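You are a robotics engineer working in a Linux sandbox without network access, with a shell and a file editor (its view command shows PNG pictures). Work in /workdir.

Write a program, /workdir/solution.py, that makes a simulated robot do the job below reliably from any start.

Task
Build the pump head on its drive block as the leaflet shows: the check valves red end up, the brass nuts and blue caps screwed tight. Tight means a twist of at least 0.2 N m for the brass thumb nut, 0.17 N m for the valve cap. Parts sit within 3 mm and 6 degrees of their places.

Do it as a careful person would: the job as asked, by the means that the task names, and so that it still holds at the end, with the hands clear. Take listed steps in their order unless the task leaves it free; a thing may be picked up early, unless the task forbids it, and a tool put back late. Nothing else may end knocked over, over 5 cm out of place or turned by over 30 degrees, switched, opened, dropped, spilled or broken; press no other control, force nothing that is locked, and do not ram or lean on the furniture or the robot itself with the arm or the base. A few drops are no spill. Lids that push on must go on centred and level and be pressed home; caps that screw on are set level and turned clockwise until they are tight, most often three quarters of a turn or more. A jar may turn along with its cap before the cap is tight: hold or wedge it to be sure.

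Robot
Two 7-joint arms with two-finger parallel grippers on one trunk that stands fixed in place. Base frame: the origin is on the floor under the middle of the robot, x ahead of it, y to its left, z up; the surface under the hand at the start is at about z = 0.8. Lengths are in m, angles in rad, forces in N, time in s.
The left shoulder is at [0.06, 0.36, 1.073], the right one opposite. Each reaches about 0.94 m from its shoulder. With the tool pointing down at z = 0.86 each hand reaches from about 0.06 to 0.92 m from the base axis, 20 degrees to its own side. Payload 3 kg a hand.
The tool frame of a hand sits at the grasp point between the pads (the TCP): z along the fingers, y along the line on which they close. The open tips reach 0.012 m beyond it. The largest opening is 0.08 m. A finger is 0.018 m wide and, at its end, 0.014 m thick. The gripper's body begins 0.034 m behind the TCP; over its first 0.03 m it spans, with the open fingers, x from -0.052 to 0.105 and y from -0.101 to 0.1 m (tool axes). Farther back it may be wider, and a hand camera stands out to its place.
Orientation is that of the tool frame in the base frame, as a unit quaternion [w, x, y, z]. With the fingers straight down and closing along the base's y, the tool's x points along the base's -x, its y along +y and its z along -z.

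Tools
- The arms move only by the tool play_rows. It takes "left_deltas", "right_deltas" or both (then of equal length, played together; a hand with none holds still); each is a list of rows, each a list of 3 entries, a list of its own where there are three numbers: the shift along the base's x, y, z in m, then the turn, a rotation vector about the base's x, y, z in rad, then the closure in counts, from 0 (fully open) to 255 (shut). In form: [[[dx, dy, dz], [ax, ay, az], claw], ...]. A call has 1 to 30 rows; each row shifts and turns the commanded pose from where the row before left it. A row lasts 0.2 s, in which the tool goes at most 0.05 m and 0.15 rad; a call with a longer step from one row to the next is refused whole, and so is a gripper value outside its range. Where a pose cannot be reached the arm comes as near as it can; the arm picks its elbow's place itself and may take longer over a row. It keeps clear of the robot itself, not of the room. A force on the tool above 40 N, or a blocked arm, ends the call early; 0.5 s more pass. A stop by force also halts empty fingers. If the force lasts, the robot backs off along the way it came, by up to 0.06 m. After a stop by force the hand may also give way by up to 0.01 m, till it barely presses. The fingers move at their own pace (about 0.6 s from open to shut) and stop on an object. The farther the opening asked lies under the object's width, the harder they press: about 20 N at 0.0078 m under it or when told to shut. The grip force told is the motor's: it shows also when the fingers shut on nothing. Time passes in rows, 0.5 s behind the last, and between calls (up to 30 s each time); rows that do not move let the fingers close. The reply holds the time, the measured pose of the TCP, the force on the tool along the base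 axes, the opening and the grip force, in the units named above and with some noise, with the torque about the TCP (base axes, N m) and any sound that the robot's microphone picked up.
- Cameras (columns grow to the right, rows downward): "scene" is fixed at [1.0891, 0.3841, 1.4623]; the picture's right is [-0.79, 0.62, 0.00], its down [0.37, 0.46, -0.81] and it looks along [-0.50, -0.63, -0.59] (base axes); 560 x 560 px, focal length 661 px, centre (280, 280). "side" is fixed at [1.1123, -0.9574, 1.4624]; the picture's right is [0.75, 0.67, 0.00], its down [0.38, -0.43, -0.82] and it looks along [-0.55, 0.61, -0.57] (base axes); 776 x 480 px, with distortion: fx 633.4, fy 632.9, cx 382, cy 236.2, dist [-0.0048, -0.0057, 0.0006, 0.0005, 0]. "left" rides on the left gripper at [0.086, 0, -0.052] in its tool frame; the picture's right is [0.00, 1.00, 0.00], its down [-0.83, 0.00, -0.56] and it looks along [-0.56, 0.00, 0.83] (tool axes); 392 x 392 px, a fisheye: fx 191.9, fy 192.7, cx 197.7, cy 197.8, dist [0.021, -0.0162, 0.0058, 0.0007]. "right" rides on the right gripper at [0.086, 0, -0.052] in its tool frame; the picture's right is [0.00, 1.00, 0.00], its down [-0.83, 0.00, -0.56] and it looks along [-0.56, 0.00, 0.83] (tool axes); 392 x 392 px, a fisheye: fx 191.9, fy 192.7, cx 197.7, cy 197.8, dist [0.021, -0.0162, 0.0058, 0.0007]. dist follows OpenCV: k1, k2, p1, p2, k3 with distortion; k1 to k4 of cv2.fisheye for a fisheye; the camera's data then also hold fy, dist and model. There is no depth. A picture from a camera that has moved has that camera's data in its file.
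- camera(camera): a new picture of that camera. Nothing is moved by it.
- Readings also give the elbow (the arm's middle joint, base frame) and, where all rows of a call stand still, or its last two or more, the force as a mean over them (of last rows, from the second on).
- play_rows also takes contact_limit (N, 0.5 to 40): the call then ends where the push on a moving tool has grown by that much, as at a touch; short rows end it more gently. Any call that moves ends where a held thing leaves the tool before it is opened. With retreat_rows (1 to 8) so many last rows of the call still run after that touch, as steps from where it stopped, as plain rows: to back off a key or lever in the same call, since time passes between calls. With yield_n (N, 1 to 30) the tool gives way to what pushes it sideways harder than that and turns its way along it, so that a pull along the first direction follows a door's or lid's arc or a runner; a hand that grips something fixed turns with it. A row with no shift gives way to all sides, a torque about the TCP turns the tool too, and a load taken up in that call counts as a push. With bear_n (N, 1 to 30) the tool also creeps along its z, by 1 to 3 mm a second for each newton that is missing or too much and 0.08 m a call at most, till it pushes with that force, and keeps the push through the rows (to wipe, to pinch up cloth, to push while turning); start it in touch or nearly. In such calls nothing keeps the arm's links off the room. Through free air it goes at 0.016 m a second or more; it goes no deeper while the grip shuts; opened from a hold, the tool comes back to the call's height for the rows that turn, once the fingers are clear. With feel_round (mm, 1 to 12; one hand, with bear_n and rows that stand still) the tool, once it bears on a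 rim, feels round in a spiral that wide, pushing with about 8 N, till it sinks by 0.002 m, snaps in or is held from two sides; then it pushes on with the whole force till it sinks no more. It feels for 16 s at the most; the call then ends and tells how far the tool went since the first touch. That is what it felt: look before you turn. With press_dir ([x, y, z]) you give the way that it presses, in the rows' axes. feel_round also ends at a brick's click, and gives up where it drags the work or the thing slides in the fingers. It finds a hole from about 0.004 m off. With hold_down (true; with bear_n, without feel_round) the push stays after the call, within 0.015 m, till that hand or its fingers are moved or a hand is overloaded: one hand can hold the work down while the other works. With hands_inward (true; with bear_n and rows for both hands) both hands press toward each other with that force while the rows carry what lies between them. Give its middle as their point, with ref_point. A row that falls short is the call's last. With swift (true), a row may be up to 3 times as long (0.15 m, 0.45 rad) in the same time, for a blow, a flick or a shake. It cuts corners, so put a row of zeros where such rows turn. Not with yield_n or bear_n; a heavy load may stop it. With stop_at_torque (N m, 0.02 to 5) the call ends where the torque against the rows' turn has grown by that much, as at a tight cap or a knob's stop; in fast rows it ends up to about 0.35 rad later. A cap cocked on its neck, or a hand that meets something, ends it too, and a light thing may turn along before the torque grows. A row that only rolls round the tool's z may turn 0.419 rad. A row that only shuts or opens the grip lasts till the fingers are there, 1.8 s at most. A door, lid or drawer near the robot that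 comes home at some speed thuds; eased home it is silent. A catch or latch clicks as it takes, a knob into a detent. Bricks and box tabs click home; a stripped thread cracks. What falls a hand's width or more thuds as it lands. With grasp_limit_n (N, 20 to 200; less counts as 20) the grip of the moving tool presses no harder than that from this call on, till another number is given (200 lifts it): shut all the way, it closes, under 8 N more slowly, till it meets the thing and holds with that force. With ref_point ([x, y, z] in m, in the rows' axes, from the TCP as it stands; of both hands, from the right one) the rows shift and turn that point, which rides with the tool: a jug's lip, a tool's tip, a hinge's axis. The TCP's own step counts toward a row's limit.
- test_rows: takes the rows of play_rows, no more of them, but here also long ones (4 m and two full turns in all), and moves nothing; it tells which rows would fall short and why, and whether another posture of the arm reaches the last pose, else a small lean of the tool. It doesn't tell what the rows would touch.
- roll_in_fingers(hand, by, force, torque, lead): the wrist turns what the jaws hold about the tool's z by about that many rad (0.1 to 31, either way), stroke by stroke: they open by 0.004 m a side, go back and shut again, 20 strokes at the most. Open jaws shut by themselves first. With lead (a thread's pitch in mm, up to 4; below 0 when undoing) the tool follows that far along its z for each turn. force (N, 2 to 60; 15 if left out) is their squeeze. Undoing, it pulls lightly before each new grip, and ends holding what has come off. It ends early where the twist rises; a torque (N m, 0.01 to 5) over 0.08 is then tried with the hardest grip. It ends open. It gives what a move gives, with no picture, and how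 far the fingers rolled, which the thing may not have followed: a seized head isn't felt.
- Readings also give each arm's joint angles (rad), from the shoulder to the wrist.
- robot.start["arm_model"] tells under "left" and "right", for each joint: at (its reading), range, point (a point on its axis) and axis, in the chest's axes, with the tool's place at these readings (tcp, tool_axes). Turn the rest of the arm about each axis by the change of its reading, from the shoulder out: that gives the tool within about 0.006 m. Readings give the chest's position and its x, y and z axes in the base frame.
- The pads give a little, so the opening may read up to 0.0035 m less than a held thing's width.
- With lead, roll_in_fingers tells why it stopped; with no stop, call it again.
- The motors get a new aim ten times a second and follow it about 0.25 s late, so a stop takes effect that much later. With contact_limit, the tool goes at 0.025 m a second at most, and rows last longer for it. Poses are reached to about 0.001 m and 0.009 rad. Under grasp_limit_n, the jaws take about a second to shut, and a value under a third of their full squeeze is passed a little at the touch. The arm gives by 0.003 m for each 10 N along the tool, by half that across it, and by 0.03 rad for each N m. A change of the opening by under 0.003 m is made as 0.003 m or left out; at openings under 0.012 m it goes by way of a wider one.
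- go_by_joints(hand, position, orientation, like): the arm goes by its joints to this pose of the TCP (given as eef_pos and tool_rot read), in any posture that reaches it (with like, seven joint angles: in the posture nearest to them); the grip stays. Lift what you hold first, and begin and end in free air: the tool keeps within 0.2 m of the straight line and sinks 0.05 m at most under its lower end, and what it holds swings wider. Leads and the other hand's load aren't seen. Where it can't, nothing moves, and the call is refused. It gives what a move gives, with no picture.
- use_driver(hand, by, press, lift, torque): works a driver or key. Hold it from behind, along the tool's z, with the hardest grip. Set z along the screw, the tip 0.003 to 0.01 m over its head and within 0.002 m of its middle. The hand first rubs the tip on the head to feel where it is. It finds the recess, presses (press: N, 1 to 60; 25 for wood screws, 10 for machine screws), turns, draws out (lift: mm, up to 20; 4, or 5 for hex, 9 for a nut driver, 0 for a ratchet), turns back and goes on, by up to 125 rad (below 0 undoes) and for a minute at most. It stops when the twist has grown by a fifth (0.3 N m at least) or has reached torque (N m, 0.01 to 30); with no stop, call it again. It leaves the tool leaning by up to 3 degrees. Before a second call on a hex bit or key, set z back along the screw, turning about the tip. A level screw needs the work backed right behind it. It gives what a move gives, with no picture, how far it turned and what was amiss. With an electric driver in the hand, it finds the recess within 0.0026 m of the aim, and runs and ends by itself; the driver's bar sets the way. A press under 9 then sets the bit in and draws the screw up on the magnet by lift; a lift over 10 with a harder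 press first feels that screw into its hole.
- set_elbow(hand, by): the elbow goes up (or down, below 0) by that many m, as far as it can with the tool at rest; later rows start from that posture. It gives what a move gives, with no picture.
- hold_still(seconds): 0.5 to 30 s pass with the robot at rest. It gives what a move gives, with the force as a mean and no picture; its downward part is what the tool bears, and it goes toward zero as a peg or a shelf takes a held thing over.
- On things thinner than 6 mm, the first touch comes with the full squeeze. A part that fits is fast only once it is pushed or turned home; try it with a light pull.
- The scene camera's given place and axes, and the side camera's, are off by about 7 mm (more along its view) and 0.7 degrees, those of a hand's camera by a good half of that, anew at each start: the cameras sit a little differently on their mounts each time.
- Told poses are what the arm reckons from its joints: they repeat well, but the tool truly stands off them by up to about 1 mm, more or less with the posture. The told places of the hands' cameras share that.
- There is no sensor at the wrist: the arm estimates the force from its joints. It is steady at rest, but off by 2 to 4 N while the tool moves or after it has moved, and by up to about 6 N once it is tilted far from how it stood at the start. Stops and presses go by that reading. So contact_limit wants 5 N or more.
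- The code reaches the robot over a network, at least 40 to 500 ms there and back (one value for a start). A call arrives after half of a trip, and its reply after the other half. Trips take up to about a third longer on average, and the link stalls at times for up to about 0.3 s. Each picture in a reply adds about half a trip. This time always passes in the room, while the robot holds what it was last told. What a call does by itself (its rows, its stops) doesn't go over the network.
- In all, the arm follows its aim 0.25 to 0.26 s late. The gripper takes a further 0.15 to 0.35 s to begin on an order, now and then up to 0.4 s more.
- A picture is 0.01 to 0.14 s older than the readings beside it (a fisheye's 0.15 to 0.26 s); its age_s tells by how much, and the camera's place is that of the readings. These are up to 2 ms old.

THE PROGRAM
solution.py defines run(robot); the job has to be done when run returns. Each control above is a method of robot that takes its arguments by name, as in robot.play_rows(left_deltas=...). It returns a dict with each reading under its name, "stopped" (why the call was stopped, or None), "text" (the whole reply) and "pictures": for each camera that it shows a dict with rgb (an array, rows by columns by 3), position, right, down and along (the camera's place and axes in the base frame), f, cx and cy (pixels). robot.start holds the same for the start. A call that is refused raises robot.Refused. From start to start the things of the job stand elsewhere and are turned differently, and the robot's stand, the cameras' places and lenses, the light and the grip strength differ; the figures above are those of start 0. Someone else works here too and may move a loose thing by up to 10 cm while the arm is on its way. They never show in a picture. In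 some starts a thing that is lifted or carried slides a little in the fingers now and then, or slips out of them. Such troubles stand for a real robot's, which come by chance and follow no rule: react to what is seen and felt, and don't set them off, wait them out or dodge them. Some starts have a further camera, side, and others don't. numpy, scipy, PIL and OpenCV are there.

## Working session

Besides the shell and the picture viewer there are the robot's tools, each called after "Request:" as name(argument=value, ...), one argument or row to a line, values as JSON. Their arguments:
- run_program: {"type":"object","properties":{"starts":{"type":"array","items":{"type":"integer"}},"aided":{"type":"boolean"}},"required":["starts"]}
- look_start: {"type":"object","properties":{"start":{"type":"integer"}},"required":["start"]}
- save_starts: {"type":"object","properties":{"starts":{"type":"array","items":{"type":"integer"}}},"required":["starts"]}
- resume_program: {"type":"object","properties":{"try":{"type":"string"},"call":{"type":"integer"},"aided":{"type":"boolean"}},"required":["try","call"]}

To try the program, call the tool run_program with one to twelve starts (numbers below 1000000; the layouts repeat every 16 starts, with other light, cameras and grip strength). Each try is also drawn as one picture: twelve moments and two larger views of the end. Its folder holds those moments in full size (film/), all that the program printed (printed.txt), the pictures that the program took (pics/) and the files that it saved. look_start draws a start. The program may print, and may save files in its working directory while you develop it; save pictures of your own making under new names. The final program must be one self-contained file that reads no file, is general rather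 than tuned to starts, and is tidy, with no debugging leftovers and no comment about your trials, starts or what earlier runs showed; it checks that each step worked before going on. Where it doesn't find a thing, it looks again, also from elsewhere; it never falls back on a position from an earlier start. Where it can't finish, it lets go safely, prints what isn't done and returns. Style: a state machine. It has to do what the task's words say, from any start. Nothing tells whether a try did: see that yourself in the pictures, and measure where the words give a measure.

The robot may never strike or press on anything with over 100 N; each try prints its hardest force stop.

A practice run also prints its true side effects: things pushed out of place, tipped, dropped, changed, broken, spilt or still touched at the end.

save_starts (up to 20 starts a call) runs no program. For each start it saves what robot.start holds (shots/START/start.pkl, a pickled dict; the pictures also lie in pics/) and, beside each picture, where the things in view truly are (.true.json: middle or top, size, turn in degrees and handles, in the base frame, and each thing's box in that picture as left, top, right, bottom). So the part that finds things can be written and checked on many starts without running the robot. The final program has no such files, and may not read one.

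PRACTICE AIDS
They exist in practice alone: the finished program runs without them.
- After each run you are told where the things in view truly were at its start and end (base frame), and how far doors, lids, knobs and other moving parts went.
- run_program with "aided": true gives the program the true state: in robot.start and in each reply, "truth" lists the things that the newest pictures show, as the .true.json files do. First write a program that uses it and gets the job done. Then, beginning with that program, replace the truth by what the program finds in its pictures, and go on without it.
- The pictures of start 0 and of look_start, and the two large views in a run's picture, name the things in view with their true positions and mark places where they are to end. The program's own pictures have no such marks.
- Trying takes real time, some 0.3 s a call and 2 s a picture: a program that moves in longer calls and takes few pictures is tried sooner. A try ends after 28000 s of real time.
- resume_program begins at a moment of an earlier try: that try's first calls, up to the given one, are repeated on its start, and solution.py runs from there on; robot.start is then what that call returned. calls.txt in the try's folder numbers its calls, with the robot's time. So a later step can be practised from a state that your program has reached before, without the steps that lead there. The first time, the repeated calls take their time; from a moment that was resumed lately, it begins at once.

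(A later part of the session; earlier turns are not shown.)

```bash
cd /workdir && cat src/00_head* src/40_arm*
```

```text
"""Builds the pump head on its drive block, in the order of the leaflet.

The hand cameras find the parts by their colours and outlines, and are calibrated on the
drive block.  A state machine then takes each part through the same stages: locate it, bring
it within easy reach if need be, pick it, fit it, and check the result.
Lengths are in metres, angles in radians, poses are 4 x 4 matrices in the base frame.
"""
import contextlib
import copy
import functools
import itertools
import math
from collections import namedtuple

import cv2
import numpy as np
from scipy.spatial import KDTree
from scipy.spatial.transform import Rotation

BENCH = 0.8
UP = np.array([0.0, 0.0, 1.0])
BOTH = (-1, 1)


class Trouble(Exception):
    """A step did not go as planned."""


# ---------------------------------------------------------------------------- geometry

def frame(shift=(0, 0, 0), turn=(0, 0, 0)):
    pose = np.eye(4)
    pose[:3, :3] = Rotation.from_rotvec(turn).as_matrix()
    pose[:3, 3] = shift
    return pose


def upright(x, y, z, yaw=0.0):
    return frame((x, y, z), (0, 0, yaw))


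def inverse(pose):
    return np.linalg.inv(pose)


def apply(pose, points):
    return np.asarray(points) @ pose[:3, :3].T + pose[:3, 3]


def nudged(pose, shift=(0, 0, 0), turn=(0, 0, 0), about=None):
    """The pose turned about a point (its own origin if none) and shifted, in base axes."""
    about = pose[:3, 3] if about is None else about
    return frame(about + np.asarray(shift), turn) @ frame(-about) @ pose


def turn_between(a, b):
    return Rotation.from_matrix(b[:3, :3] @ a[:3, :3].T).as_rotvec()


def yaw_of(pose):
    return math.atan2(pose[1, 0], pose[0, 0])


def wrap(angle):
    return (angle + math.pi) % math.tau - math.pi


def norm(vectors):
    return np.linalg.norm(vectors, axis=-1)


def unit(vectors):
    return vectors / (norm(vectors)[..., None] + 1e-12)


def grid_of(*axes):
    return np.array(list(itertools.product(*axes)))


def thinned(points, most=60):
    return points[np.unique(np.linspace(0, len(points) - 1, most).astype(int))]


def bearing(start, end):
    return math.atan2(end[1] - start[1], end[0] - start[0])


def heading(angle):
    return np.stack([np.cos(angle), np.sin(angle), np.zeros_like(angle, dtype=float)], -1)


# ---------------------------------------------------------------------------- the arms

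FULL_OPENING = 0.08
UPPER_ARM, FOREARM, ELBOW_SET = 0.3266, 0.3928, 0.0825
WRIST_BACK, WRIST_ASIDE = 0.207, 0.088
LINK_RADIUS, ELBOW_RADIUS = 0.058, 0.093
HAND_BOXES = [(np.array(low), np.array(high)) for low, high in (
    ((-0.023, -0.102, -0.055), (0.023, 0.102, -0.034)),  # palm
    ((-0.032, -0.102, -0.155), (0.032, 0.102, -0.055)),  # body
    ((-0.053, -0.019, -0.083), (-0.03, 0.019, -0.045)),  # box at the back
    ((0.068, -0.016, -0.083), (0.106, 0.016, -0.046)),  # camera
    ((0.03, -0.008, -0.1), (0.07, 0.008, -0.068)))]  # camera stalk
CARRY_HEIGHT = BENCH + 0.06
HIGH = BENCH + 0.34
SIDE_LIMIT = 0.76  # how far to either side the arms may go, clear of what stands beside the bench
STIFFNESS = 3300  # N for each m that the arm gives along the tool


def pose_of(stance):
    """The tool's pose for a stance: x, y, z, the heading of its camera side, lean and roll.

    The fingers lean toward the camera side, about the line on which they close.
    """
    (x, y, z), (ch, cl, cr), (sh, sl, sr) = stance[:3], map(math.cos, stance[3:]), map(math.sin, stance[3:])
    return np.array([[ch * cl, ch * sl * sr + sh * cr, ch * sl * cr - sh * sr, x],
                     [sh * cl, sh * sl * sr - ch * cr, sh * sl * cr + ch * sr, y],
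                     [sl, -cl * sr, -cl * cr, z],
                     [0, 0, 0, 1]])


def stance_of(pose):
    yaw, pitch, roll = Rotation.from_matrix(pose[:3, :3]).as_euler("ZYX")
    return np.append(pose[:3, 3], [yaw, -pitch, wrap(roll - math.pi)])


def stance_at(point, yaw, lean=0.0, roll=0.0):
    return np.append(point, [yaw, lean, roll])


def stance_with_eye(eye, yaw, lean):
    return stance_at(eye - apply(pose_of(stance_at((0, 0, 0), yaw, lean)), CAMERA_AT), yaw, lean)


def raised(stance, by):
    return stance + [0, 0, by, 0, 0, 0]


def backed(stance, by):
    """The stance drawn back along the fingers."""
    return np.append(apply(pose_of(stance), (0, 0, -by)), stance[3:])


def between(a, b, shift=0.04, turn=0.14):
    """Evenly spaced stances from just after a up to b."""
    yaw, lean, roll = np.abs(b - a)[3:]
    count = max(1, math.ceil(norm(b[:3] - a[:3]) / shift), math.ceil(math.hypot(yaw + roll, lean) / turn))
    return [a + (b - a) * (i + 1) / count for i in range(count)]


def stretches(way):
    """A way cut into pieces, in none of which the tool turns far."""
    turned = np.cumsum(norm(np.diff(way, axis=0, prepend=way[:1])[:, 3:]))
    count = max(1, math.ceil(turned[-1] / 1.6))
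    pieces = np.split(way, np.searchsorted(turned, np.arange(1, count) * turned[-1] / count) + 1)
    return [list(piece) for piece in pieces]


@functools.lru_cache(maxsize=50)
def hand_corners(opening):
    return np.vstack([grid_of(*zip(low, high)) for low, high in HAND_BOXES + finger_boxes(opening)])


def hand_floor(stance, opening):
    """The height of the hand's lowest point."""
    return apply(pose_of(stance), hand_corners(opening))[:, 2].min()


def box_gap(points, low, high):
    beyond = np.maximum(low - points, points - high)
    return norm(np.maximum(beyond, 0)) + np.minimum(beyond.max(-1), 0)


def line_gap(points, a, b):
    along = np.clip((points - a) @ (b - a) / ((b - a) @ (b - a)), 0, 1)
    return norm(points - a - along[:, None] * (b - a))


class Arm:
    """One arm: its reach, its room to move, its moves, its grip and its camera."""

    def __init__(self, robot, side, readings):
        self.robot, self.side, self.readings = robot, side, readings
        model = robot.start["arm_model"][side]
        self.shoulder = np.add(robot.start["chest position"], model["point"][0])
        self.outward = math.copysign(1, self.shoulder[1])
        sign = math.copysign(1, np.dot(model["axis"][6], model["tool_axes"][2]))
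        self.roll_range = sorted(sign * limit for limit in model["range"][6])
        self.mount = Mount()
        self.aim = self.pose
        self.claw = 0
        self.held, self.hold = None, None

    # Readings

    def reading(self, name):
        return self.readings[f"{self.side}_{name}"]

    @property
    def pose(self):
        turn = Rotation.from_quat(np.roll(self.reading("tool_rot"), -1))
        return frame(self.reading("eef_pos"), turn.as_rotvec())

    @property
    def stance(self):
        return stance_of(self.aim)

    @property
    def opening(self):
        return self.reading("grip_width")

    @property
    def grips(self):
        """Whether the fingers press on something between them."""
        return self.opening > 0.002 and self.reading("gripper_force") > 5

    @property
    def force(self):
        return np.array(self.reading("force"))

    @property
    def push(self):
        """The force with which the tool bears down."""
        return self.force[2]

    def call(self, control, **arguments):
        reply = getattr(self.robot, control)(**arguments)
        self.readings.update(reply)
        if self.held:
            self.held.pose = self.pose @ self.hold
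            if not self.grips:
                raise Trouble(f"the {self.held.shape.name} has left the fingers")
        return reply

    def look(self):
        picture = self.call("camera", camera=self.side)["pictures"][self.side]
        return View(picture, self.mount, self.pose, self.opening, self.held)

    def viewpoint(self, target, cloud, yaw, lean, slant, distance, yaw_cost=0.5):
        """The clear stance nearest to a wish: to see `target` from so far, at such a slant."""
        grid = grid_of(yaw + np.arange(-12, 12) * math.tau / 24, {lean, -0.25, 0.0, 0.3, 0.6},
                       {slant, -0.6, -0.3, 0.0, 0.3, 0.6, 0.9}, distance * np.array([1, 1.2, 1.5, 1.9, 2.4]))
        off_centre = grid[:, 2] + grid[:, 1] - CAMERA_SLANT
        grid = grid[(off_centre > -0.68) & (off_centre < 0.35)]
        cost = np.abs(grid - [yaw, lean, slant, distance]) @ [yaw_cost, 1.0, 1.0, 1.5 / distance]
        for yaw, lean, slant, distance in grid[np.argsort(cost)]:
            eye = target + distance * (math.sin(slant) * heading(yaw) + math.cos(slant) * UP)
            if norm(eye - self.shoulder) < 1.0:
                stance = stance_with_eye(eye, yaw, lean)
                if self.can_take(stance, cloud, 0.085):
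                    return stance
        return None

    # Reach and room

    def posture(self, pose):
        """Wrist, elbow, stretch to spare and the wrist's angle to spare, with the elbow up."""
        axis = pose[:3, 2]
        hub = pose[:3, 3] - WRIST_BACK * axis
        inward = back = unit(self.shoulder - hub)
        for _ in range(3):
            aside = back + 0.6 * inward
            aside = unit(aside - (aside @ axis) * axis)
            wrist = hub + WRIST_ASIDE * aside
            span = math.dist(wrist, self.shoulder)
            ahead = (wrist - self.shoulder) / span
            above = unit(UP - ahead[2] * ahead)
            out = (span ** 2 + UPPER_ARM ** 2 - FOREARM ** 2) / (2 * span)
            elbow = self.shoulder + out * ahead + math.sqrt(max(UPPER_ARM ** 2 - out ** 2, 0)) * above
            back = unit(elbow + ELBOW_SET * above - wrist)
        low, high = self.roll_range
        roll = math.atan2(-aside @ pose[:3, 1], aside @ pose[:3, 0])
        under = unit(back[2] * back - UP)
        bend = axis @ under + 0.7 * (axis @ np.cross(back, under)) ** 2  # below 0 the wrist would flip
        return (wrist, elbow, min(UPPER_ARM + FOREARM - span, span - 0.24),
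                min((high - low) / 2 - abs(wrap(roll - (high + low) / 2)), bend + 0.24))

    def easy_yaw(self, point):
        """The heading of the camera side with which the wrist is in the middle of its range."""
        return bearing(point, self.shoulder) - sum(self.roll_range) / 2

    def turn_to(self, yaw):
        """How far the upright tool has to turn to a heading, the way round that the wrist allows."""
        easy = self.easy_yaw(self.stance[:3])
        return wrap(yaw - easy) - wrap(self.stance[3] - easy)

    def spare_reach(self, stance):
        """How much farther the arm could stretch here; below 0 where it can't take the stance."""
        _, _, stretch, angle = self.posture(pose_of(stance))
        return stretch if angle > 0.12 else -1.0

    def room(self, stance, cloud, opening, load=True):
        """The least gap from the arm (and its load) to a cloud of points."""
        pose = pose_of(stance)
        low, high = np.array(HAND_BOXES + finger_boxes(opening)).transpose(1, 0, 2)
        local = (cloud - pose[:3, 3]) @ pose[:3, :3]
        local = local[box_gap(local, low.min(0), high.max(0)) < (0.07 if self.held else 0.02)]
        gaps = [box_gap(local[:, None], low, high).min(initial=0.02),
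                SIDE_LIMIT - np.abs(apply(pose, hand_corners(opening))[:, 1]).max()]
        if self.held and load:
            shape, inside = self.held.shape, apply(inverse(self.hold), local)
            gaps.append(box_gap(inside, shape.low, shape.high).min(initial=0.03) - 0.01)
        wrist, elbow, _, _ = self.posture(pose)
        tall = cloud[cloud[:, 2] > min(wrist[2], pose[2, 3] - 0.15 * pose[2, 2]) - 0.1]
        cheek = wrist - self.outward * 0.09 * unit(np.cross(pose[:3, 2], wrist - pose[:3, 3]))
        for a, b in ((apply(pose, (0, 0, -0.15)), apply(pose, (0, 0, -0.24))),
                     (wrist, cheek), (cheek, elbow), ((wrist + elbow) / 2, elbow)):
            gaps.append(line_gap(tall, a, b).min(initial=SIDE_LIMIT - abs(b[1])) - LINK_RADIUS)
        across = 0.05 * unit(np.cross(UP, elbow - self.shoulder))
        for a, b in ((elbow - across, elbow + across), (self.shoulder + 0.12 * UP, elbow)):
            gaps.append(line_gap(tall, a, b).min(initial=SIDE_LIMIT - abs(b[1])) - ELBOW_RADIUS)
        return min(gaps)

    def is_clear(self, stance, cloud, gap, over_bench=0.011):
        return (hand_floor(stance, self.opening) > BENCH + over_bench
                and self.room(stance, cloud, self.opening) > gap)

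    def can_take(self, stance, cloud, over_bench=0.012):
        return self.spare_reach(stance) > 0.004 and self.is_clear(stance, cloud, 0.012, over_bench)

    def holding(self, part, hold, width):
        """A stand-in for this arm with a part in its fingers, to plan with."""
        arm = copy.copy(self)
        arm.readings = {**self.readings, f"{self.side}_grip_width": width}
        arm.held, arm.hold = part, hold
        return arm

    def lowest_point(self, stance):
        """The height of the finger tips, or of the load's underside."""
        tips = stance[2] - 0.015
        if not self.held:
            return tips
        return min(tips, apply(pose_of(stance) @ self.hold, self.held.shape.cloud)[:, 2].min())

    # Moves

    def rows(self, stances):
        poses = [self.aim] + [pose_of(stance) for stance in stances]
        return {f"{self.side}_deltas": [
            [(b[:3, 3] - a[:3, 3]).tolist(), turn_between(a, b).tolist(), self.claw]
            for a, b in zip(poses, poses[1:])]}

    def play(self, stances, **options):
        """Plays rows through the stances.  Returns why the robot stopped early, or None."""
        for first in range(0, len(stances), 30):
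            batch = stances[first:first + 30]
            reply = self.call("play_rows", **self.rows(batch), **options)
            if reply["stopped"] or "out of reach" in reply["text"]:
                self.aim = self.pose
                return reply["stopped"] or "out of reach"
            self.aim = pose_of(batch[-1])
        return None

    def glide(self, stances):
        """Goes through stances in free air, and comes to rest at the last."""
        for _ in range(3):
            stop = self.play(stances + stances[-1:] * 2)
            if stop:
                raise Trouble(f"the {self.side} arm did not get through ({stop})")
            if norm(self.pose[:3, 3] - stances[-1][:3]) < 0.002:
                return
            self.aim = self.pose
            stances = self.line_to(stances[-1])
        raise Trouble(f"the {self.side} arm fell short")

    def line_to(self, goal, step=0.02):
        start = self.stance
        return between(start, np.append(goal[:3], start[3:] + wrap(goal[3:] - start[3:])), step)

    def lifted(self, stance, height):
        """The stance raised to carry its load over the bench, and on to a height if in reach."""
        stance = raised(stance, max(0.0, CARRY_HEIGHT - self.lowest_point(stance)))
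        while stance[2] < height and self.spare_reach(raised(stance, 0.01)) > 0.002:
            stance = raised(stance, 0.01)
        return stance

    def routes(self, start, goal, straight):
        """Ways to a goal, the plainest first: up, across (`straight`, or by a further point too) and down."""
        turn = wrap(goal[3] - start[3])
        middle = (start[:2] + goal[:2]) / 2
        inward = unit(self.shoulder[:2] - middle)
        detours = [middle + inward * a + inward[::-1] * [b, -b] for a, b in (
            (0, 0), (0.1, 0), (-0.1, 0), (0.1, 0.15), (0.1, -0.15), (-0.15, 0.15), (-0.15, -0.15))]
        for height in BENCH + np.array([0, 0.1, 0.13, 0.16, 0.2, 0.25, 0.3, 0.35, 0.4]):
            ends = [(self.lifted(start, height), self.lifted(end, height), end) for end in (
                goal + [0, 0, 0, start[3] + by - goal[3], 0, 0]
                for by in (turn, turn - math.copysign(math.tau, turn)))]
            yield from ends
            if height > BENCH + 0.15 and not straight:
                for (first, last, end), detour, share in itertools.product(ends, detours, (1, 0, 0.5)):
                    turned = (first + share * (last - first))[3:]
                    yield first, np.concatenate([detour, [height], turned]), last, end

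    def clear_ways(self, start, goal, cloud, straight=False):
        """The routes to a goal that are within reach and clear of the cloud, row by row."""
        for first, *further, end in self.routes(start, goal, straight):
            legs = zip([first] + further, further)
            across = [first] + [s for a, b in legs for s in between(a, b, 0.02, 0.1)]
            upward = between(start, first, 0.02)[1:] + between(across[-1], end, 0.02)
            if (all(self.spare_reach(s) > 0.001 for s in across + upward)
                    and all(self.is_clear(s, cloud, 0.01) for s in across)
                    and all(self.room(s, cloud, self.opening, False) > 0 for s in upward)):
                corners, way = [start, first] + further + [end], []
                for a, b in zip(corners, corners[1:]):
                    if norm(b - a) > 1e-4:
                        brisk = norm((b - a)[:2]) > 1e-4 and not self.held
                        way += between(a, b, 0.04 if brisk else 0.024) + [b]
                yield way or [end]

    def go_toward(self, goal, cloud, even_if_wound=False):
        """Follows a clear way to a stance, till the shoulder turns over.  Tells whether there was one."""
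        for way in itertools.islice(self.clear_ways(self.stance, goal, cloud), 12):
            if "every row is in reach" in self.robot.test_rows(**self.rows(thinned(np.array(way), 30)))["text"]:
                for stretch in stretches(way):
                    self.glide(stretch)
                    self.lift_elbow()
                    if self.is_wound and not even_if_wound:
                        break
                return True
        return False

    def try_travel(self, goal, cloud):
        """Goes to a stance by a clear way.  Tells whether there was one."""
        for _ in range(2):
            if self.is_wound:
                self.unwind(cloud)
            if not self.go_toward(goal, cloud):
                return False
            if not self.is_wound:
                return True
        return False

    def lift_elbow(self):
        """Brings the elbow back up where it has swung aside.  The lower it is, the more that matters."""
        highest = self.posture(self.pose)[1][2]
        sag = highest - self.reading("elbow")[2]
        if sag > (0.03 if highest > BENCH + 0.44 else 0.009):
            self.call("set_elbow", hand=self.side, by=float(sag))

    @property
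    def is_wound(self):
        """Whether the shoulder has turned over, which keeps the elbow from rising."""
        return abs(self.reading("joint angles")[2]) > 1.6

    def unwind(self, cloud):
        """Turns the shoulder back, high up where the upper arm stands upright."""
        point = self.shoulder + 0.57 * heading(-0.2 * self.outward) + 0.1 * UP
        rest = stance_at(point, self.easy_yaw(point))
        for stance in (self.lifted(self.stance, rest[2]), rest):
            self.go_toward(stance, cloud, even_if_wound=True)
        if norm(self.stance[:3] - point) > 0.02:
            raise Trouble(f"the {self.side} arm has no way to unwind")
        first, _, third, *others = self.reading("joint angles")
        self.call("go_by_joints", hand=self.side, position=self.reading("eef_pos"),
                  orientation=self.reading("tool_rot"), like=[first + third, 0.0, 0.0, *others])
        self.aim = self.pose

    def travel(self, goal, cloud):
        if not self.try_travel(goal, cloud):
            raise Trouble(f"the {self.side} arm has no clear way")

    def settle(self, goal):
        """Trims the pose in free air.  The arm ignores tiny steps, so each goes by a small hop."""
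        target = pose_of(goal)
        self.play(self.line_to(goal))
        for _ in range(3):
            miss, twist = self.pose[:3, 3] - goal[:3], turn_between(target, self.pose)
            if norm(miss * [1, 1, 0.4]) < 0.0005 and norm(twist * [0.5, 0.5, 1]) < 0.004:
                return
            self.aim = nudged(target, 0.7 * miss, 0.7 * twist)
            self.play([goal + [0, 0, 0.003, 0.02, 0, 0], goal])

    def feel_toward(self, goal, step=0.004, limit=7):
        """Goes straight to a stance close by, till it touches.  Returns how far it fell short."""
        short = norm(self.pose[:3, 3] - goal[:3])
        for attempt in range(4):
            stop = self.play(self.line_to(goal, step), contact_limit=limit)
            before, short = short, norm(self.pose[:3, 3] - goal[:3])
            if not stop or short < 0.0015 or (attempt and short > before - 0.001):
                break
            step = 0.002
        return short

    def feel_round(self):
        """Bears down lightly and feels for the hole under the load.  Tells whether it felt one."""
        stop = self.play([self.stance] * 3, bear_n=8, press_dir=[0, 0, -1], feel_round=3)
        self.aim = self.pose if stop else nudged(self.pose, -UP * max(0.0, self.push) / STIFFNESS)
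        return "held from two sides" in (stop or "")

    def press(self, force):
        """Goes down step by step till it bears with about that force, giving way to the side."""
        unloaded = self.force
        for _ in range(14):
            missing = min(force - self.push, 12)
            if missing < 2.5:
                return
            aside = 0.6 * (self.force - unloaded)[:2] * (self.push > 5)
            if self.play([self.stance + np.array([*aside, -missing, 0, 0, 0]) / STIFFNESS]):
                break
        raise Trouble(f"the {self.side} hand could not press as it should")

    def rise(self, by):
        self.glide(between(self.stance, raised(self.stance, by), 0.015))

    def roll_by(self, angle, lift=0.0, step=0.35, **options):
        """Turns the upright tool on the spot.  Tells whether a twist stopped it."""
        stop = self.play(between(self.stance, self.stance + [0, 0, lift, angle, 0, 0], turn=step), **options)
        if stop and "torque" not in stop:
            raise Trouble(f"the {self.side} wrist did not get round ({stop})")
        return bool(stop)

    def roll_to(self, goal):
        """Turns the empty hand on the spot and then shifts it a little, to a stance."""
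        self.roll_by(self.turn_to(goal[3]))
        if norm(self.pose[:3, 3] - self.aim[:3, 3]) > 0.0012:
            self.aim = self.pose
        self.play(self.line_to(goal, 0.01))

    def open_to(self, opening):
        self.claw = int(np.clip(round(255 * (1 - opening / FULL_OPENING)), 0, 255))
        self.play([self.stance])

    def shut(self, most_force=200):
        self.claw = 255
        self.play([self.stance], grasp_limit_n=most_force)

    def open_wide(self, cloud):
        """Opens the fingers all the way, at a height where they have the room."""
        if self.claw:
            by = next((by for by in np.arange(0, 0.2, 0.01)
                       if self.room(raised(self.stance, by), cloud, FULL_OPENING) > 0.005), 0.2)
            if by:
                self.rise(by)
            self.open_to(FULL_OPENING)

    def take(self, part, hold):
        self.held, self.hold = part, hold
        part.held, part.pose = True, self.pose @ hold

    def give_up(self):
        """Notes that the load is no longer carried."""
        if self.held:
            self.held.held, self.held = False, None

    def release(self, opening):
        self.give_up()
        self.open_to(opening)
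```

```bash
cd /workdir && sed -n 1,420p src/60_job.py
```

```text
# ---------------------------------------------------------------------------- the job

ON_BLOCK = np.array([0.0006, 0.0006, 0.0004, 0.001, 0.001, 0.007])
SEATED = np.array([0.001, 0.001, 0.003, 0.002, 0.002, 0.01])
IN_HAND = np.array([0.0002, 0.0006, 0.0002, 0.002, 0.004, 0.003])
SLID = np.array([0.0003, 0.0006, 0.002, 0.002, 0.004, 0.003])
SWUNG = np.array([0.0003, 0.0006, 0.002, 0.002, 0.05, 0.003])
TURNED = np.array([0.0006, 0.0005, 0.002, 0.05, 0.002, 0.05])  # along the link's own axes
BASE_PLAY = 0.0005
UNSEEN_SLIDE = 0.0035  # how far a part may have slid down in the fingers without it showing
OVERHEAD = 0.13
ASIDE = 0.4  # how far the leaflet is slid out of the way
GENTLE_GRIP = 20  # the pads then slip on a part that is tight, rather than turn the block along
MOST_TRIES, MOST_ROUNDS = 24, 6

# Places of the left camera over the bench (mirrored for the right one), high up and lower down.
HIGH_LOOKS = ((0.45, 0.5, math.pi), (0.45, 0.15, math.pi), (0.72, 0.15, -1.57), (0.72, 0.5, -1.57))
LOW_LOOKS = ((0.48, 0.1), (0.66, 0.1), (0.85, 0.1), (0.85, 0.33), (0.66, 0.33), (0.48, 0.33),
             (0.52, 0.56), (0.78, 0.56))
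# Looks at the block: heading against the way out from the shoulder, lean, slant and distance.
BLOCK_LOOKS = ((-1.57, 0, 0.55, 0.17), (3.14, 0, 0.55, 0.17), (3.14, 0.4, 0, 0.17),
               (3.14, -0.3, 0.8, 0.2), (1.57, 0, 0, 0.14), (1.57, 0, 0.55, 0.17))


def find_slide(shape, hold, down, views):
    """The pose that best explains the views, of a part that may have slid down between the pads.

    A part that is not round may also have swung about them.
    """
    finds = []
    for by, swing in grid_of((0.002, 0.005, 0.008), (0,) if shape.is_round else (-0.12, 0, 0.12)):
        thing = Thing(shape, nudged(hold, by * down, (0, swing, 0), PAD * UP))
        fit([thing], views, SLID if shape.is_round else SWUNG, 4)
        finds.append(Find(support(thing, views), thing))
    return ranked(finds)[0]


def find_turn(hold, views):
    """How far the link has turned about its own upright, between pads that hold it end to end."""
    finds = []
    for by, turn in grid_of((0, 0.003), (-0.1, 0, 0.1)):
        thing = Thing(LINK, nudged(hold, by * UP) @ upright(0, 0, 0, turn))
        fit([thing], views, TURNED, 4, axes=hold[:3, :3])
        finds.append(Find(support(thing, views), thing))
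    return yaw_of(inverse(hold) @ ranked(finds)[0].thing.pose)


def find_placed(fitting, seat, views, blockers):
    """The best find of a part on its way down to its seat, or on it; rated 0 if it is out of line."""
    guesses = grid_of(np.arange(0, fitting.entry - fitting.seat - 0.002, 0.0025),
                      (0, -0.13, 0.13) if fitting.shape is LINK else (0,))
    merit, found = ranked(try_guess(fitting.shape, nudged(seat, by * UP, turn * UP), views, blockers, SEATED, 5.0)
                          for by, turn in guesses)[0]
    *aside, proud = (found.pose - seat)[:3, 3]
    in_line = norm(aside) < 0.003 and proud > -0.002 and norm(turn_between(seat, found.pose)) < 0.06
    return Find(merit * in_line, found)


class Job:
    """The state machine.  Each state is a method that returns the next state."""

    def __init__(self, robot):
        self.robot = robot
        readings = dict(robot.start)
        self.arms = [Arm(robot, side, readings) for side in ("left", "right")]
        self.arm = self.builder = None
        self.scene = Scene()
        self.survey_views = []
        self.steps = [(fitting, x) for fitting in FITTINGS for x in fitting.places]
        self.fitting = self.x = self.part = self.grasp = self.spot = self.turn = self.facing = None
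        self.origin = self.lost_at = self.leaflet_home = None
        self.offset = np.zeros(3)
        self.gaps, self.failures, self.abandoned, self.handy = [], [], [], {}
        self.tries = 0

    def run(self):
        state = self.survey
        while state:
            self.scene.least = max(FAINT, SEEN - 0.01 * self.tries)
            try:
                state = state()
            except Exception as trouble:
                note("error", trouble)
                print(f"{state.__name__}: {trouble}")
                self.tries += 1
                state = self.recover
            if state and self.tries > MOST_TRIES:
                state = self.abandon if self.steps and self.builder else self.finish

    # Where things belong

    def place_at(self, height, turn=0.0):
        """The pose of the present part over its place, with its foot so high on the block."""
        return nudged(self.scene.block.pose @ upright(self.x, 0, height, turn), self.offset)

    def holding_at(self, pose):
        return stance_of(pose @ inverse(self.arm.hold))

    def foot_height(self):
        return self.part.pose[2, 3] - self.scene.block.pose[2, 3]

    # Looking

    def nearest_arm(self, point):
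        return min(self.arms, key=lambda arm: norm(arm.shoulder - point))

    def use(self, arm):
        """Makes this the working arm, with the other one out of its way."""
        if self.arm not in (arm, None):
            self.park(self.arm)
        self.arm = arm

    def park(self, arm):
        side = math.copysign(0.55, arm.shoulder[1])
        arm.travel(stance_at((0.46, side, HIGH + 0.04), math.pi), self.scene.cloud())

    def look_at(self, target, yaw=None, lean=0.3, slant=0.0, distance=0.24):
        """A view of a point, from as near to the wish as the arm can get; none if it can't."""
        arm, cloud = self.arm, self.scene.cloud()
        wish = (arm.stance[3], lean, slant, distance, 0.1) if yaw is None else (yaw, lean, slant, distance)
        stance = arm.viewpoint(target, cloud, *wish)
        return [arm.look()] if stance is not None and arm.try_travel(stance, cloud) else []

    def views_about(self, stance):
        """Views from both sides of a stance and then from the stance itself, where the arm ends."""
        arm, cloud = self.arm, self.scene.cloud()
        higher = (raised(stance, by) for by in np.arange(0, HIGH - stance[2], 0.005))
        stance = next((s for s in higher if arm.is_clear(s, cloud, 0.011, 0.012) and arm.spare_reach(s) > 0.001),
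                      stance)
        ahead, aside = heading(stance[3] + np.array([0, math.pi / 2]))
        views = []
        for a, b, c in ((-0.06, 0.04, 0), (-0.06, -0.04, 0), (-0.06, 0, 0.02), (0, 0.06, 0),
                        (0, -0.06, 0), (0.04, 0.04, 0), (0.04, -0.04, 0), (0, 0, 0.05)):
            other = np.append(stance[:3] + a * ahead + b * aside + c * UP, stance[3:])
            if len(views) < 2 and arm.can_take(other, cloud) and arm.try_travel(other, cloud):
                views.append(self.look())
        arm.travel(stance, cloud)
        return views + [self.look()]

    def look(self):
        """A view from where the arm stands, with a check on any load."""
        view = self.arm.look()
        if self.arm.held:
            self.check_hold(view)
        return view

    def has_width(self):
        """Whether the fingers stand as far apart as the planned grasp needs."""
        return self.arm.grips and (self.grasp.skew or abs(self.arm.opening - self.grasp.width) < 0.0035)

    def check_hold(self, view):
        """Makes sure that the part is still in the fingers, and follows it if it has turned or slid."""
        arm, shape = self.arm, self.part.shape
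        if not self.has_width():
            raise Trouble(f"the {shape.name} is not in the fingers")
        views = [view.in_hand()]
        turn = find_turn(arm.hold, views) if shape is LINK and arm.opening > 2 * BORE_X else 0.0
        if abs(turn) > 0.02:
            print(f"the {shape.name} has turned in the fingers")
            arm.take(self.part, arm.hold @ upright(0, 0, 0, turn))
        kept = Thing(shape, arm.hold)
        fit([kept], views, IN_HAND, reach=3)
        note("hold", kept, views)
        merit, slid = find_slide(shape, arm.hold, -arm.pose[2, :3], views)
        note("slide", merit, slid, kept, views)
        if merit < support(kept, views) + 0.1 or norm(slid.cloud() - kept.cloud()).max() < 0.0015:
            return kept.pose
        print(f"the {shape.name} has slid in the fingers")
        arm.take(self.part, slid.pose)
        return slid.pose

    def lose(self, thing):
        print(f"the {thing.shape.name} is not where it was")
        self.lost_at = thing.middle
        self.tries += 1
        return self.search

    # Planning

    def ways_to_fit(self, hold, gap=0.002):
        fitting, builder = self.fitting, self.builder
        return placings(builder, Thing(fitting.shape, self.place_at(fitting.stop)), hold,
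                        self.scene.cloud(self.part), fitting.width + 0.009, OVERHEAD - fitting.stop,
                        builder.easy_yaw(self.scene.block.middle), gap)

    def is_cramped(self):
        """Whether the builder's elbow would come close to the leaflet, with the hand at the present place."""
        point = self.place_at(self.fitting.seat + self.fitting.grip)[:3, 3]
        elbow = self.builder.posture(pose_of(stance_at(point, 0.0)))[1]
        return norm(self.scene.leaflet.cloud() - elbow).min() < ELBOW_RADIUS + 0.02

    @contextlib.contextmanager
    def trying(self, stance):
        """Notes a stance as failed, unless the hand gets through with it."""
        self.failures.append(stance)
        yield
        self.failures.pop()

    def has_failed(self, stance):
        """Whether the hand has already failed to get into much the same stance."""
        return any(norm(stance[:3] - other[:3]) < 0.05 and norm(wrap(stance[3:] - other[3:])) < 0.1
                   for other in self.failures)

    def direct_grasp(self, part, cloud, slants, gap):
        """The plainest grasp from which the builder can fit a standing part, or None."""
        for grasp in grasps(self.builder, part, self.fitting, slants) if part.tilt < 0.05 else ():
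            if (grasp.cost < 0.5 and grasp.width == self.fitting.width and not self.has_failed(grasp.stance)
                    and is_free(grasp, cloud, gap) and next(self.ways_to_fit(grasp.hold), None) is not None):
                return grasp
        return None

    def grasps_to_lay(self, arm, part, cloud, tilt, care, manner):
        """The free grasps from which an arm can lay a part on the bench at a tilt."""
        options = grasps(arm, part, self.fitting, SLANTS if part.tilt < 0.05 else LEANING, manner)
        return (grasp for grasp in options if not self.has_failed(grasp.stance)
                and way_to_lay(part.shape, grasp, tilt, care) and is_free(grasp, cloud, manner.gap))

    def is_handy(self, part, cloud):
        """Whether the builder could fit a part from its pose, or else raise it by a quarter turn."""
        if part.tilt < 0.05:
            return self.direct_grasp(part, cloud, PLUMB, 0.01) is not None
        tilt, key = LYING if part.tilt > 2.8 else 0.0, tuple(part.pose.round(3).flat)
        if key not in self.handy:
            options = self.grasps_to_lay(self.builder, part, cloud, tilt, 1.0, ROOMY._replace(gap=0.01))
            self.handy[key] = any(is_free(grasp, part.cloud(), ROOMY.gap) for grasp in options)
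        return self.handy[key]

    def find_spot(self, grasp, tilt, care=1.0):
        """A handy spot of the bench to which a grasp can bring the part, at a tilt; or None."""
        shape, cloud = self.fitting.shape, self.scene.cloud(self.part)
        way = way_to_lay(shape, grasp, tilt, care)
        if way is None:
            return None
        arm, hold = grasp.arm.holding(self.part, grasp.hold, grasp.width), inverse(pose_of(way.stance)) @ way.pose
        room = 0.07 if tilt == 0 and abs(way.stance[4]) < 0.6 else 0.12
        free = itertools.islice(free_spots(Thing(shape, way.pose), self.builder, cloud, room), 400)
        poses = (pose @ upright(0, 0, 0, turn) for pose in free for turn in itertools.islice(
            placings(arm, Thing(shape, pose), hold, cloud, grasp.width + PLAY, 0.07, grasp.stance[3], 0.008), 1))
        spots = (Spot(pose, stance_of(pose @ inverse(hold))) for pose in itertools.islice(poses, 150))
        handy = (spot for spot in spots
                 if not self.has_failed(spot.stance) and self.is_handy(Thing(shape, spot.pose), cloud))
        return next((spot for spot in itertools.islice(handy, 0, 40, 4)
                     if next(arm.clear_ways(grasp.stance, spot.stance, cloud, straight=True), None)), None)

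    def plan_shift(self, tilt, care, manner):
        """Looks for a grasp and a spot with which to lay the part down at a tilt.  Tells if it found them."""
        cloud = self.scene.cloud()
        options = [grasp for arm in self.arms for grasp in itertools.islice(
            self.grasps_to_lay(arm, self.part, cloud, tilt, care, manner), 4)]
        for self.grasp in sorted(options, key=lambda g: g.cost + 0.3 * (g.arm is not self.builder)):
            self.spot = self.find_spot(self.grasp, tilt, care)
            if self.spot:
                return True
        return False

    # States: finding the things

    def survey(self):
        """Looks over the bench from high up, for the block and the leaflet."""
        self.arm, self.survey_views = None, []
        for arm in self.arms:
            arm.rise(arm.lifted(arm.stance, HIGH)[2] - arm.stance[2])
            self.park(arm)
        shift = 0.05 * heading(2.4 * self.tries) * bool(self.tries)
        for arm in self.arms:
            self.use(arm)
            side = math.copysign(1, arm.shoulder[1])
            for x, y, yaw in HIGH_LOOKS:
                stance = stance_with_eye(shift + (x, side * y, 0), side * yaw, 0.3)
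                if arm.try_travel(raised(stance, HIGH - stance[2]), NOTHING):
                    self.survey_views.append(arm.look())
        self.scene.find_landmarks(self.survey_views)
        return self.calibrate

    def calibrate(self):
        """Looks at the block from all round with each camera.  The nearer arm measures its pose."""
        block = self.scene.block
        self.survey_views = []
        arms = sorted(self.arms, key=lambda arm: norm(arm.shoulder - block.middle))
        for arm, spread in zip(arms, (FLAT_ON_BENCH, MEASURED)):
            self.use(arm)
            top = apply(block.pose, (0, 0, 0.05))
            outward = bearing(arm.shoulder, top)
            views = [view for yaw, *wish in BLOCK_LOOKS for view in self.look_at(top, outward + yaw, *wish)]
            if len(views) < 3 or not self.scene.calibrate(block, views, spread):
                raise Trouble(f"the {arm.side} camera does not agree with the drive block")
            self.survey_views += views
        self.builder = arms[0]
        return self.sweep

    def sweep(self):
        """Looks over the whole bench from lower down, and takes stock of the parts."""
        views, self.survey_views = self.survey_views, []
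        shift = 0.05 * heading(2.4 * self.tries) * bool(self.tries)
        for arm in sorted(self.arms, key=lambda arm: arm is not self.arm):
            self.use(arm)
            arm.open_wide(self.scene.cloud())
            for x, y in LOW_LOOKS:
                views += self.look_at(shift + (x, math.copysign(y, arm.shoulder[1]), BENCH))
        if self.tries > MOST_TRIES / 2:
            self.scene.illusions.clear()
        self.scene.check_stock(views, WORK_AREA)
        self.scene.take_stock(views, WORK_AREA)
        if self.scene.missing() and self.tries < 2:
            self.tries += 1
            return self.sweep
        return self.choose

    def search(self):
        """Looks around the place where something went astray."""
        centre = np.append(self.lost_at[:2], BENCH)
        if not self.arm.held:
            if norm(centre - self.arm.shoulder) > 0.9:
                self.use(self.nearest_arm(centre))
            self.arm.open_wide(self.scene.cloud())
        views = self.look_at(centre, distance=0.2)
        for angle in np.arange(4) * math.pi / 2 + 0.8 * self.tries:
            views += self.look_at(centre + 0.08 * heading(angle), distance=0.2)
        self.scene.check_stock(views, around(centre, 0.12))
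        self.scene.take_stock(views, around(centre, 0.2))
        return self.choose

    def examine(self):
        """Looks from all round at a part that may have fallen, to be sure of it and of how it lies."""
        part = self.part
        self.use(self.nearest_arm(part.middle))
        self.arm.open_wide(self.scene.cloud())
        views = [view for yaw in yaw_of(part.pose) + ALL_ROUND[::6]
                 for view in self.look_at(part.middle, yaw, 0.0, 0.55, 0.16)]
        self.scene.forget(part)
        known = list(self.scene.things)
        finds = self.scene.take_stock(views, around(part.middle, 0.03 + part.shape.radius))
        found = [thing for thing in self.scene.others(*known) if thing.shape is part.shape]
        for thing in found:
            thing.doubtful = norm(thing.middle - part.middle) > 0.03
        if all(thing.doubtful for thing in found):
            merits = [merit for merit, thing in finds if thing.shape is part.shape and overlap(thing, part)]
            self.scene.illusions.append(Find(max(merits, default=0.0), part))
            self.tries += 1
        if found:
            return self.choose
        return self.search if self.lost_at is not None and len(self.scene.illusions) % 3 else self.sweep

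    # States: fetching a part

    def choose(self):
        """Goes on with the present step, or takes up the next."""
        if not self.steps:
            return self.return_leaflet if self.leaflet_offset() > 0.02 else self.finish
        if self.arm.held:
            return self.carry
        if self.part and self.part.fitted:
            return self.inspect
        self.fitting, self.x = self.steps[0]
        for self.part in self.loose_parts():
            if self.part.doubtful:
                return self.examine
        if self.loose_parts():
            return self.plan
        print(f"no {self.fitting.shape.name} is known")
        self.scene.astray.add(self.fitting.shape)
        self.tries += 3
        return self.sweep

    def loose_parts(self):
        """The parts of the present kind that are yet to be fitted, the handiest first."""
        loose = [thing for thing in self.scene.all_of(self.fitting.shape) if not thing.fitted]
        return sorted(loose, key=lambda thing: norm(thing.middle - self.scene.block.middle))

    def plan(self):
        """Finds a grasp from which a part can be fitted, else one to stand it up or bring it nearer."""
        cloud, self.spot, self.handy = self.scene.cloud(), None, {}
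        in_the_way = norm(self.scene.leaflet.middle - self.builder.shoulder) < 0.55
        can_yield = in_the_way and self.leaflet_offset() < ASIDE / 2
        if can_yield and self.tries < 3 and self.is_cramped():
            return self.move_leaflet
        for self.part in self.loose_parts():
            self.grasp = self.direct_grasp(self.part, cloud, PLUMB if self.fitting.pitch else NEAR_PLUMB, 0.004)
            if self.grasp:
                return self.approach
        at_ease = Thing(self.fitting.shape, upright(0.6, self.builder.shoulder[1], BENCH))
        if not self.is_handy(at_ease, NOTHING):
            raise Trouble("the hand has no room at the block")
        for self.part in self.loose_parts():
            tilts = no_worse(self.part)
            if can_yield and self.part.tilt > 1.2 and self.is_handy(self.part, self.scene.cloud(self.part)):
                tilts.pop()
            if any(self.plan_shift(tilt, care, manner)
                   for manner in (ROOMY, SNUG) for tilt in tilts for care in (0.4, 1.0)):
                return self.approach
            tilt = min(tilts, key=lambda tilt: abs(tilt - self.part.tilt))
            if self.part.tilt > 0.1 and self.plan_shift(tilt, 1.0, SKEW):
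                return self.approach
        return self.move_leaflet if can_yield else self.drag

    def approach(self):
        """Goes over the part and measures it from close by."""
        self.use(self.grasp.arm)
        self.arm.open_wide(self.scene.cloud())
        part, before = self.part, self.part.pose
        with self.trying(self.grasp.stance):
            views = self.views_about(raised(self.grasp.stance, 0.055))
        if not self.scene.measure(part, views):
            return self.lose(part)
        self.grasp = self.grasp._replace(
            stance=stance_of(part.pose @ inverse(before) @ pose_of(self.grasp.stance)))
        return self.pick

    def pick(self):
        """Grips the part and lifts it."""
        arm, part, (_, _, stance, hold, _, opening, _) = self.arm, self.part, self.grasp
        with self.trying(stance):
            arm.open_to(opening)
            arm.glide(arm.line_to(raised(stance, 0.04)))
            unloaded = arm.push
            if arm.feel_toward(stance, 0.005) > 0.004:
                raise Trouble(f"something is in the way of the {part.shape.name}")
            arm.settle(stance)
            if arm.push > unloaded + 6:
```

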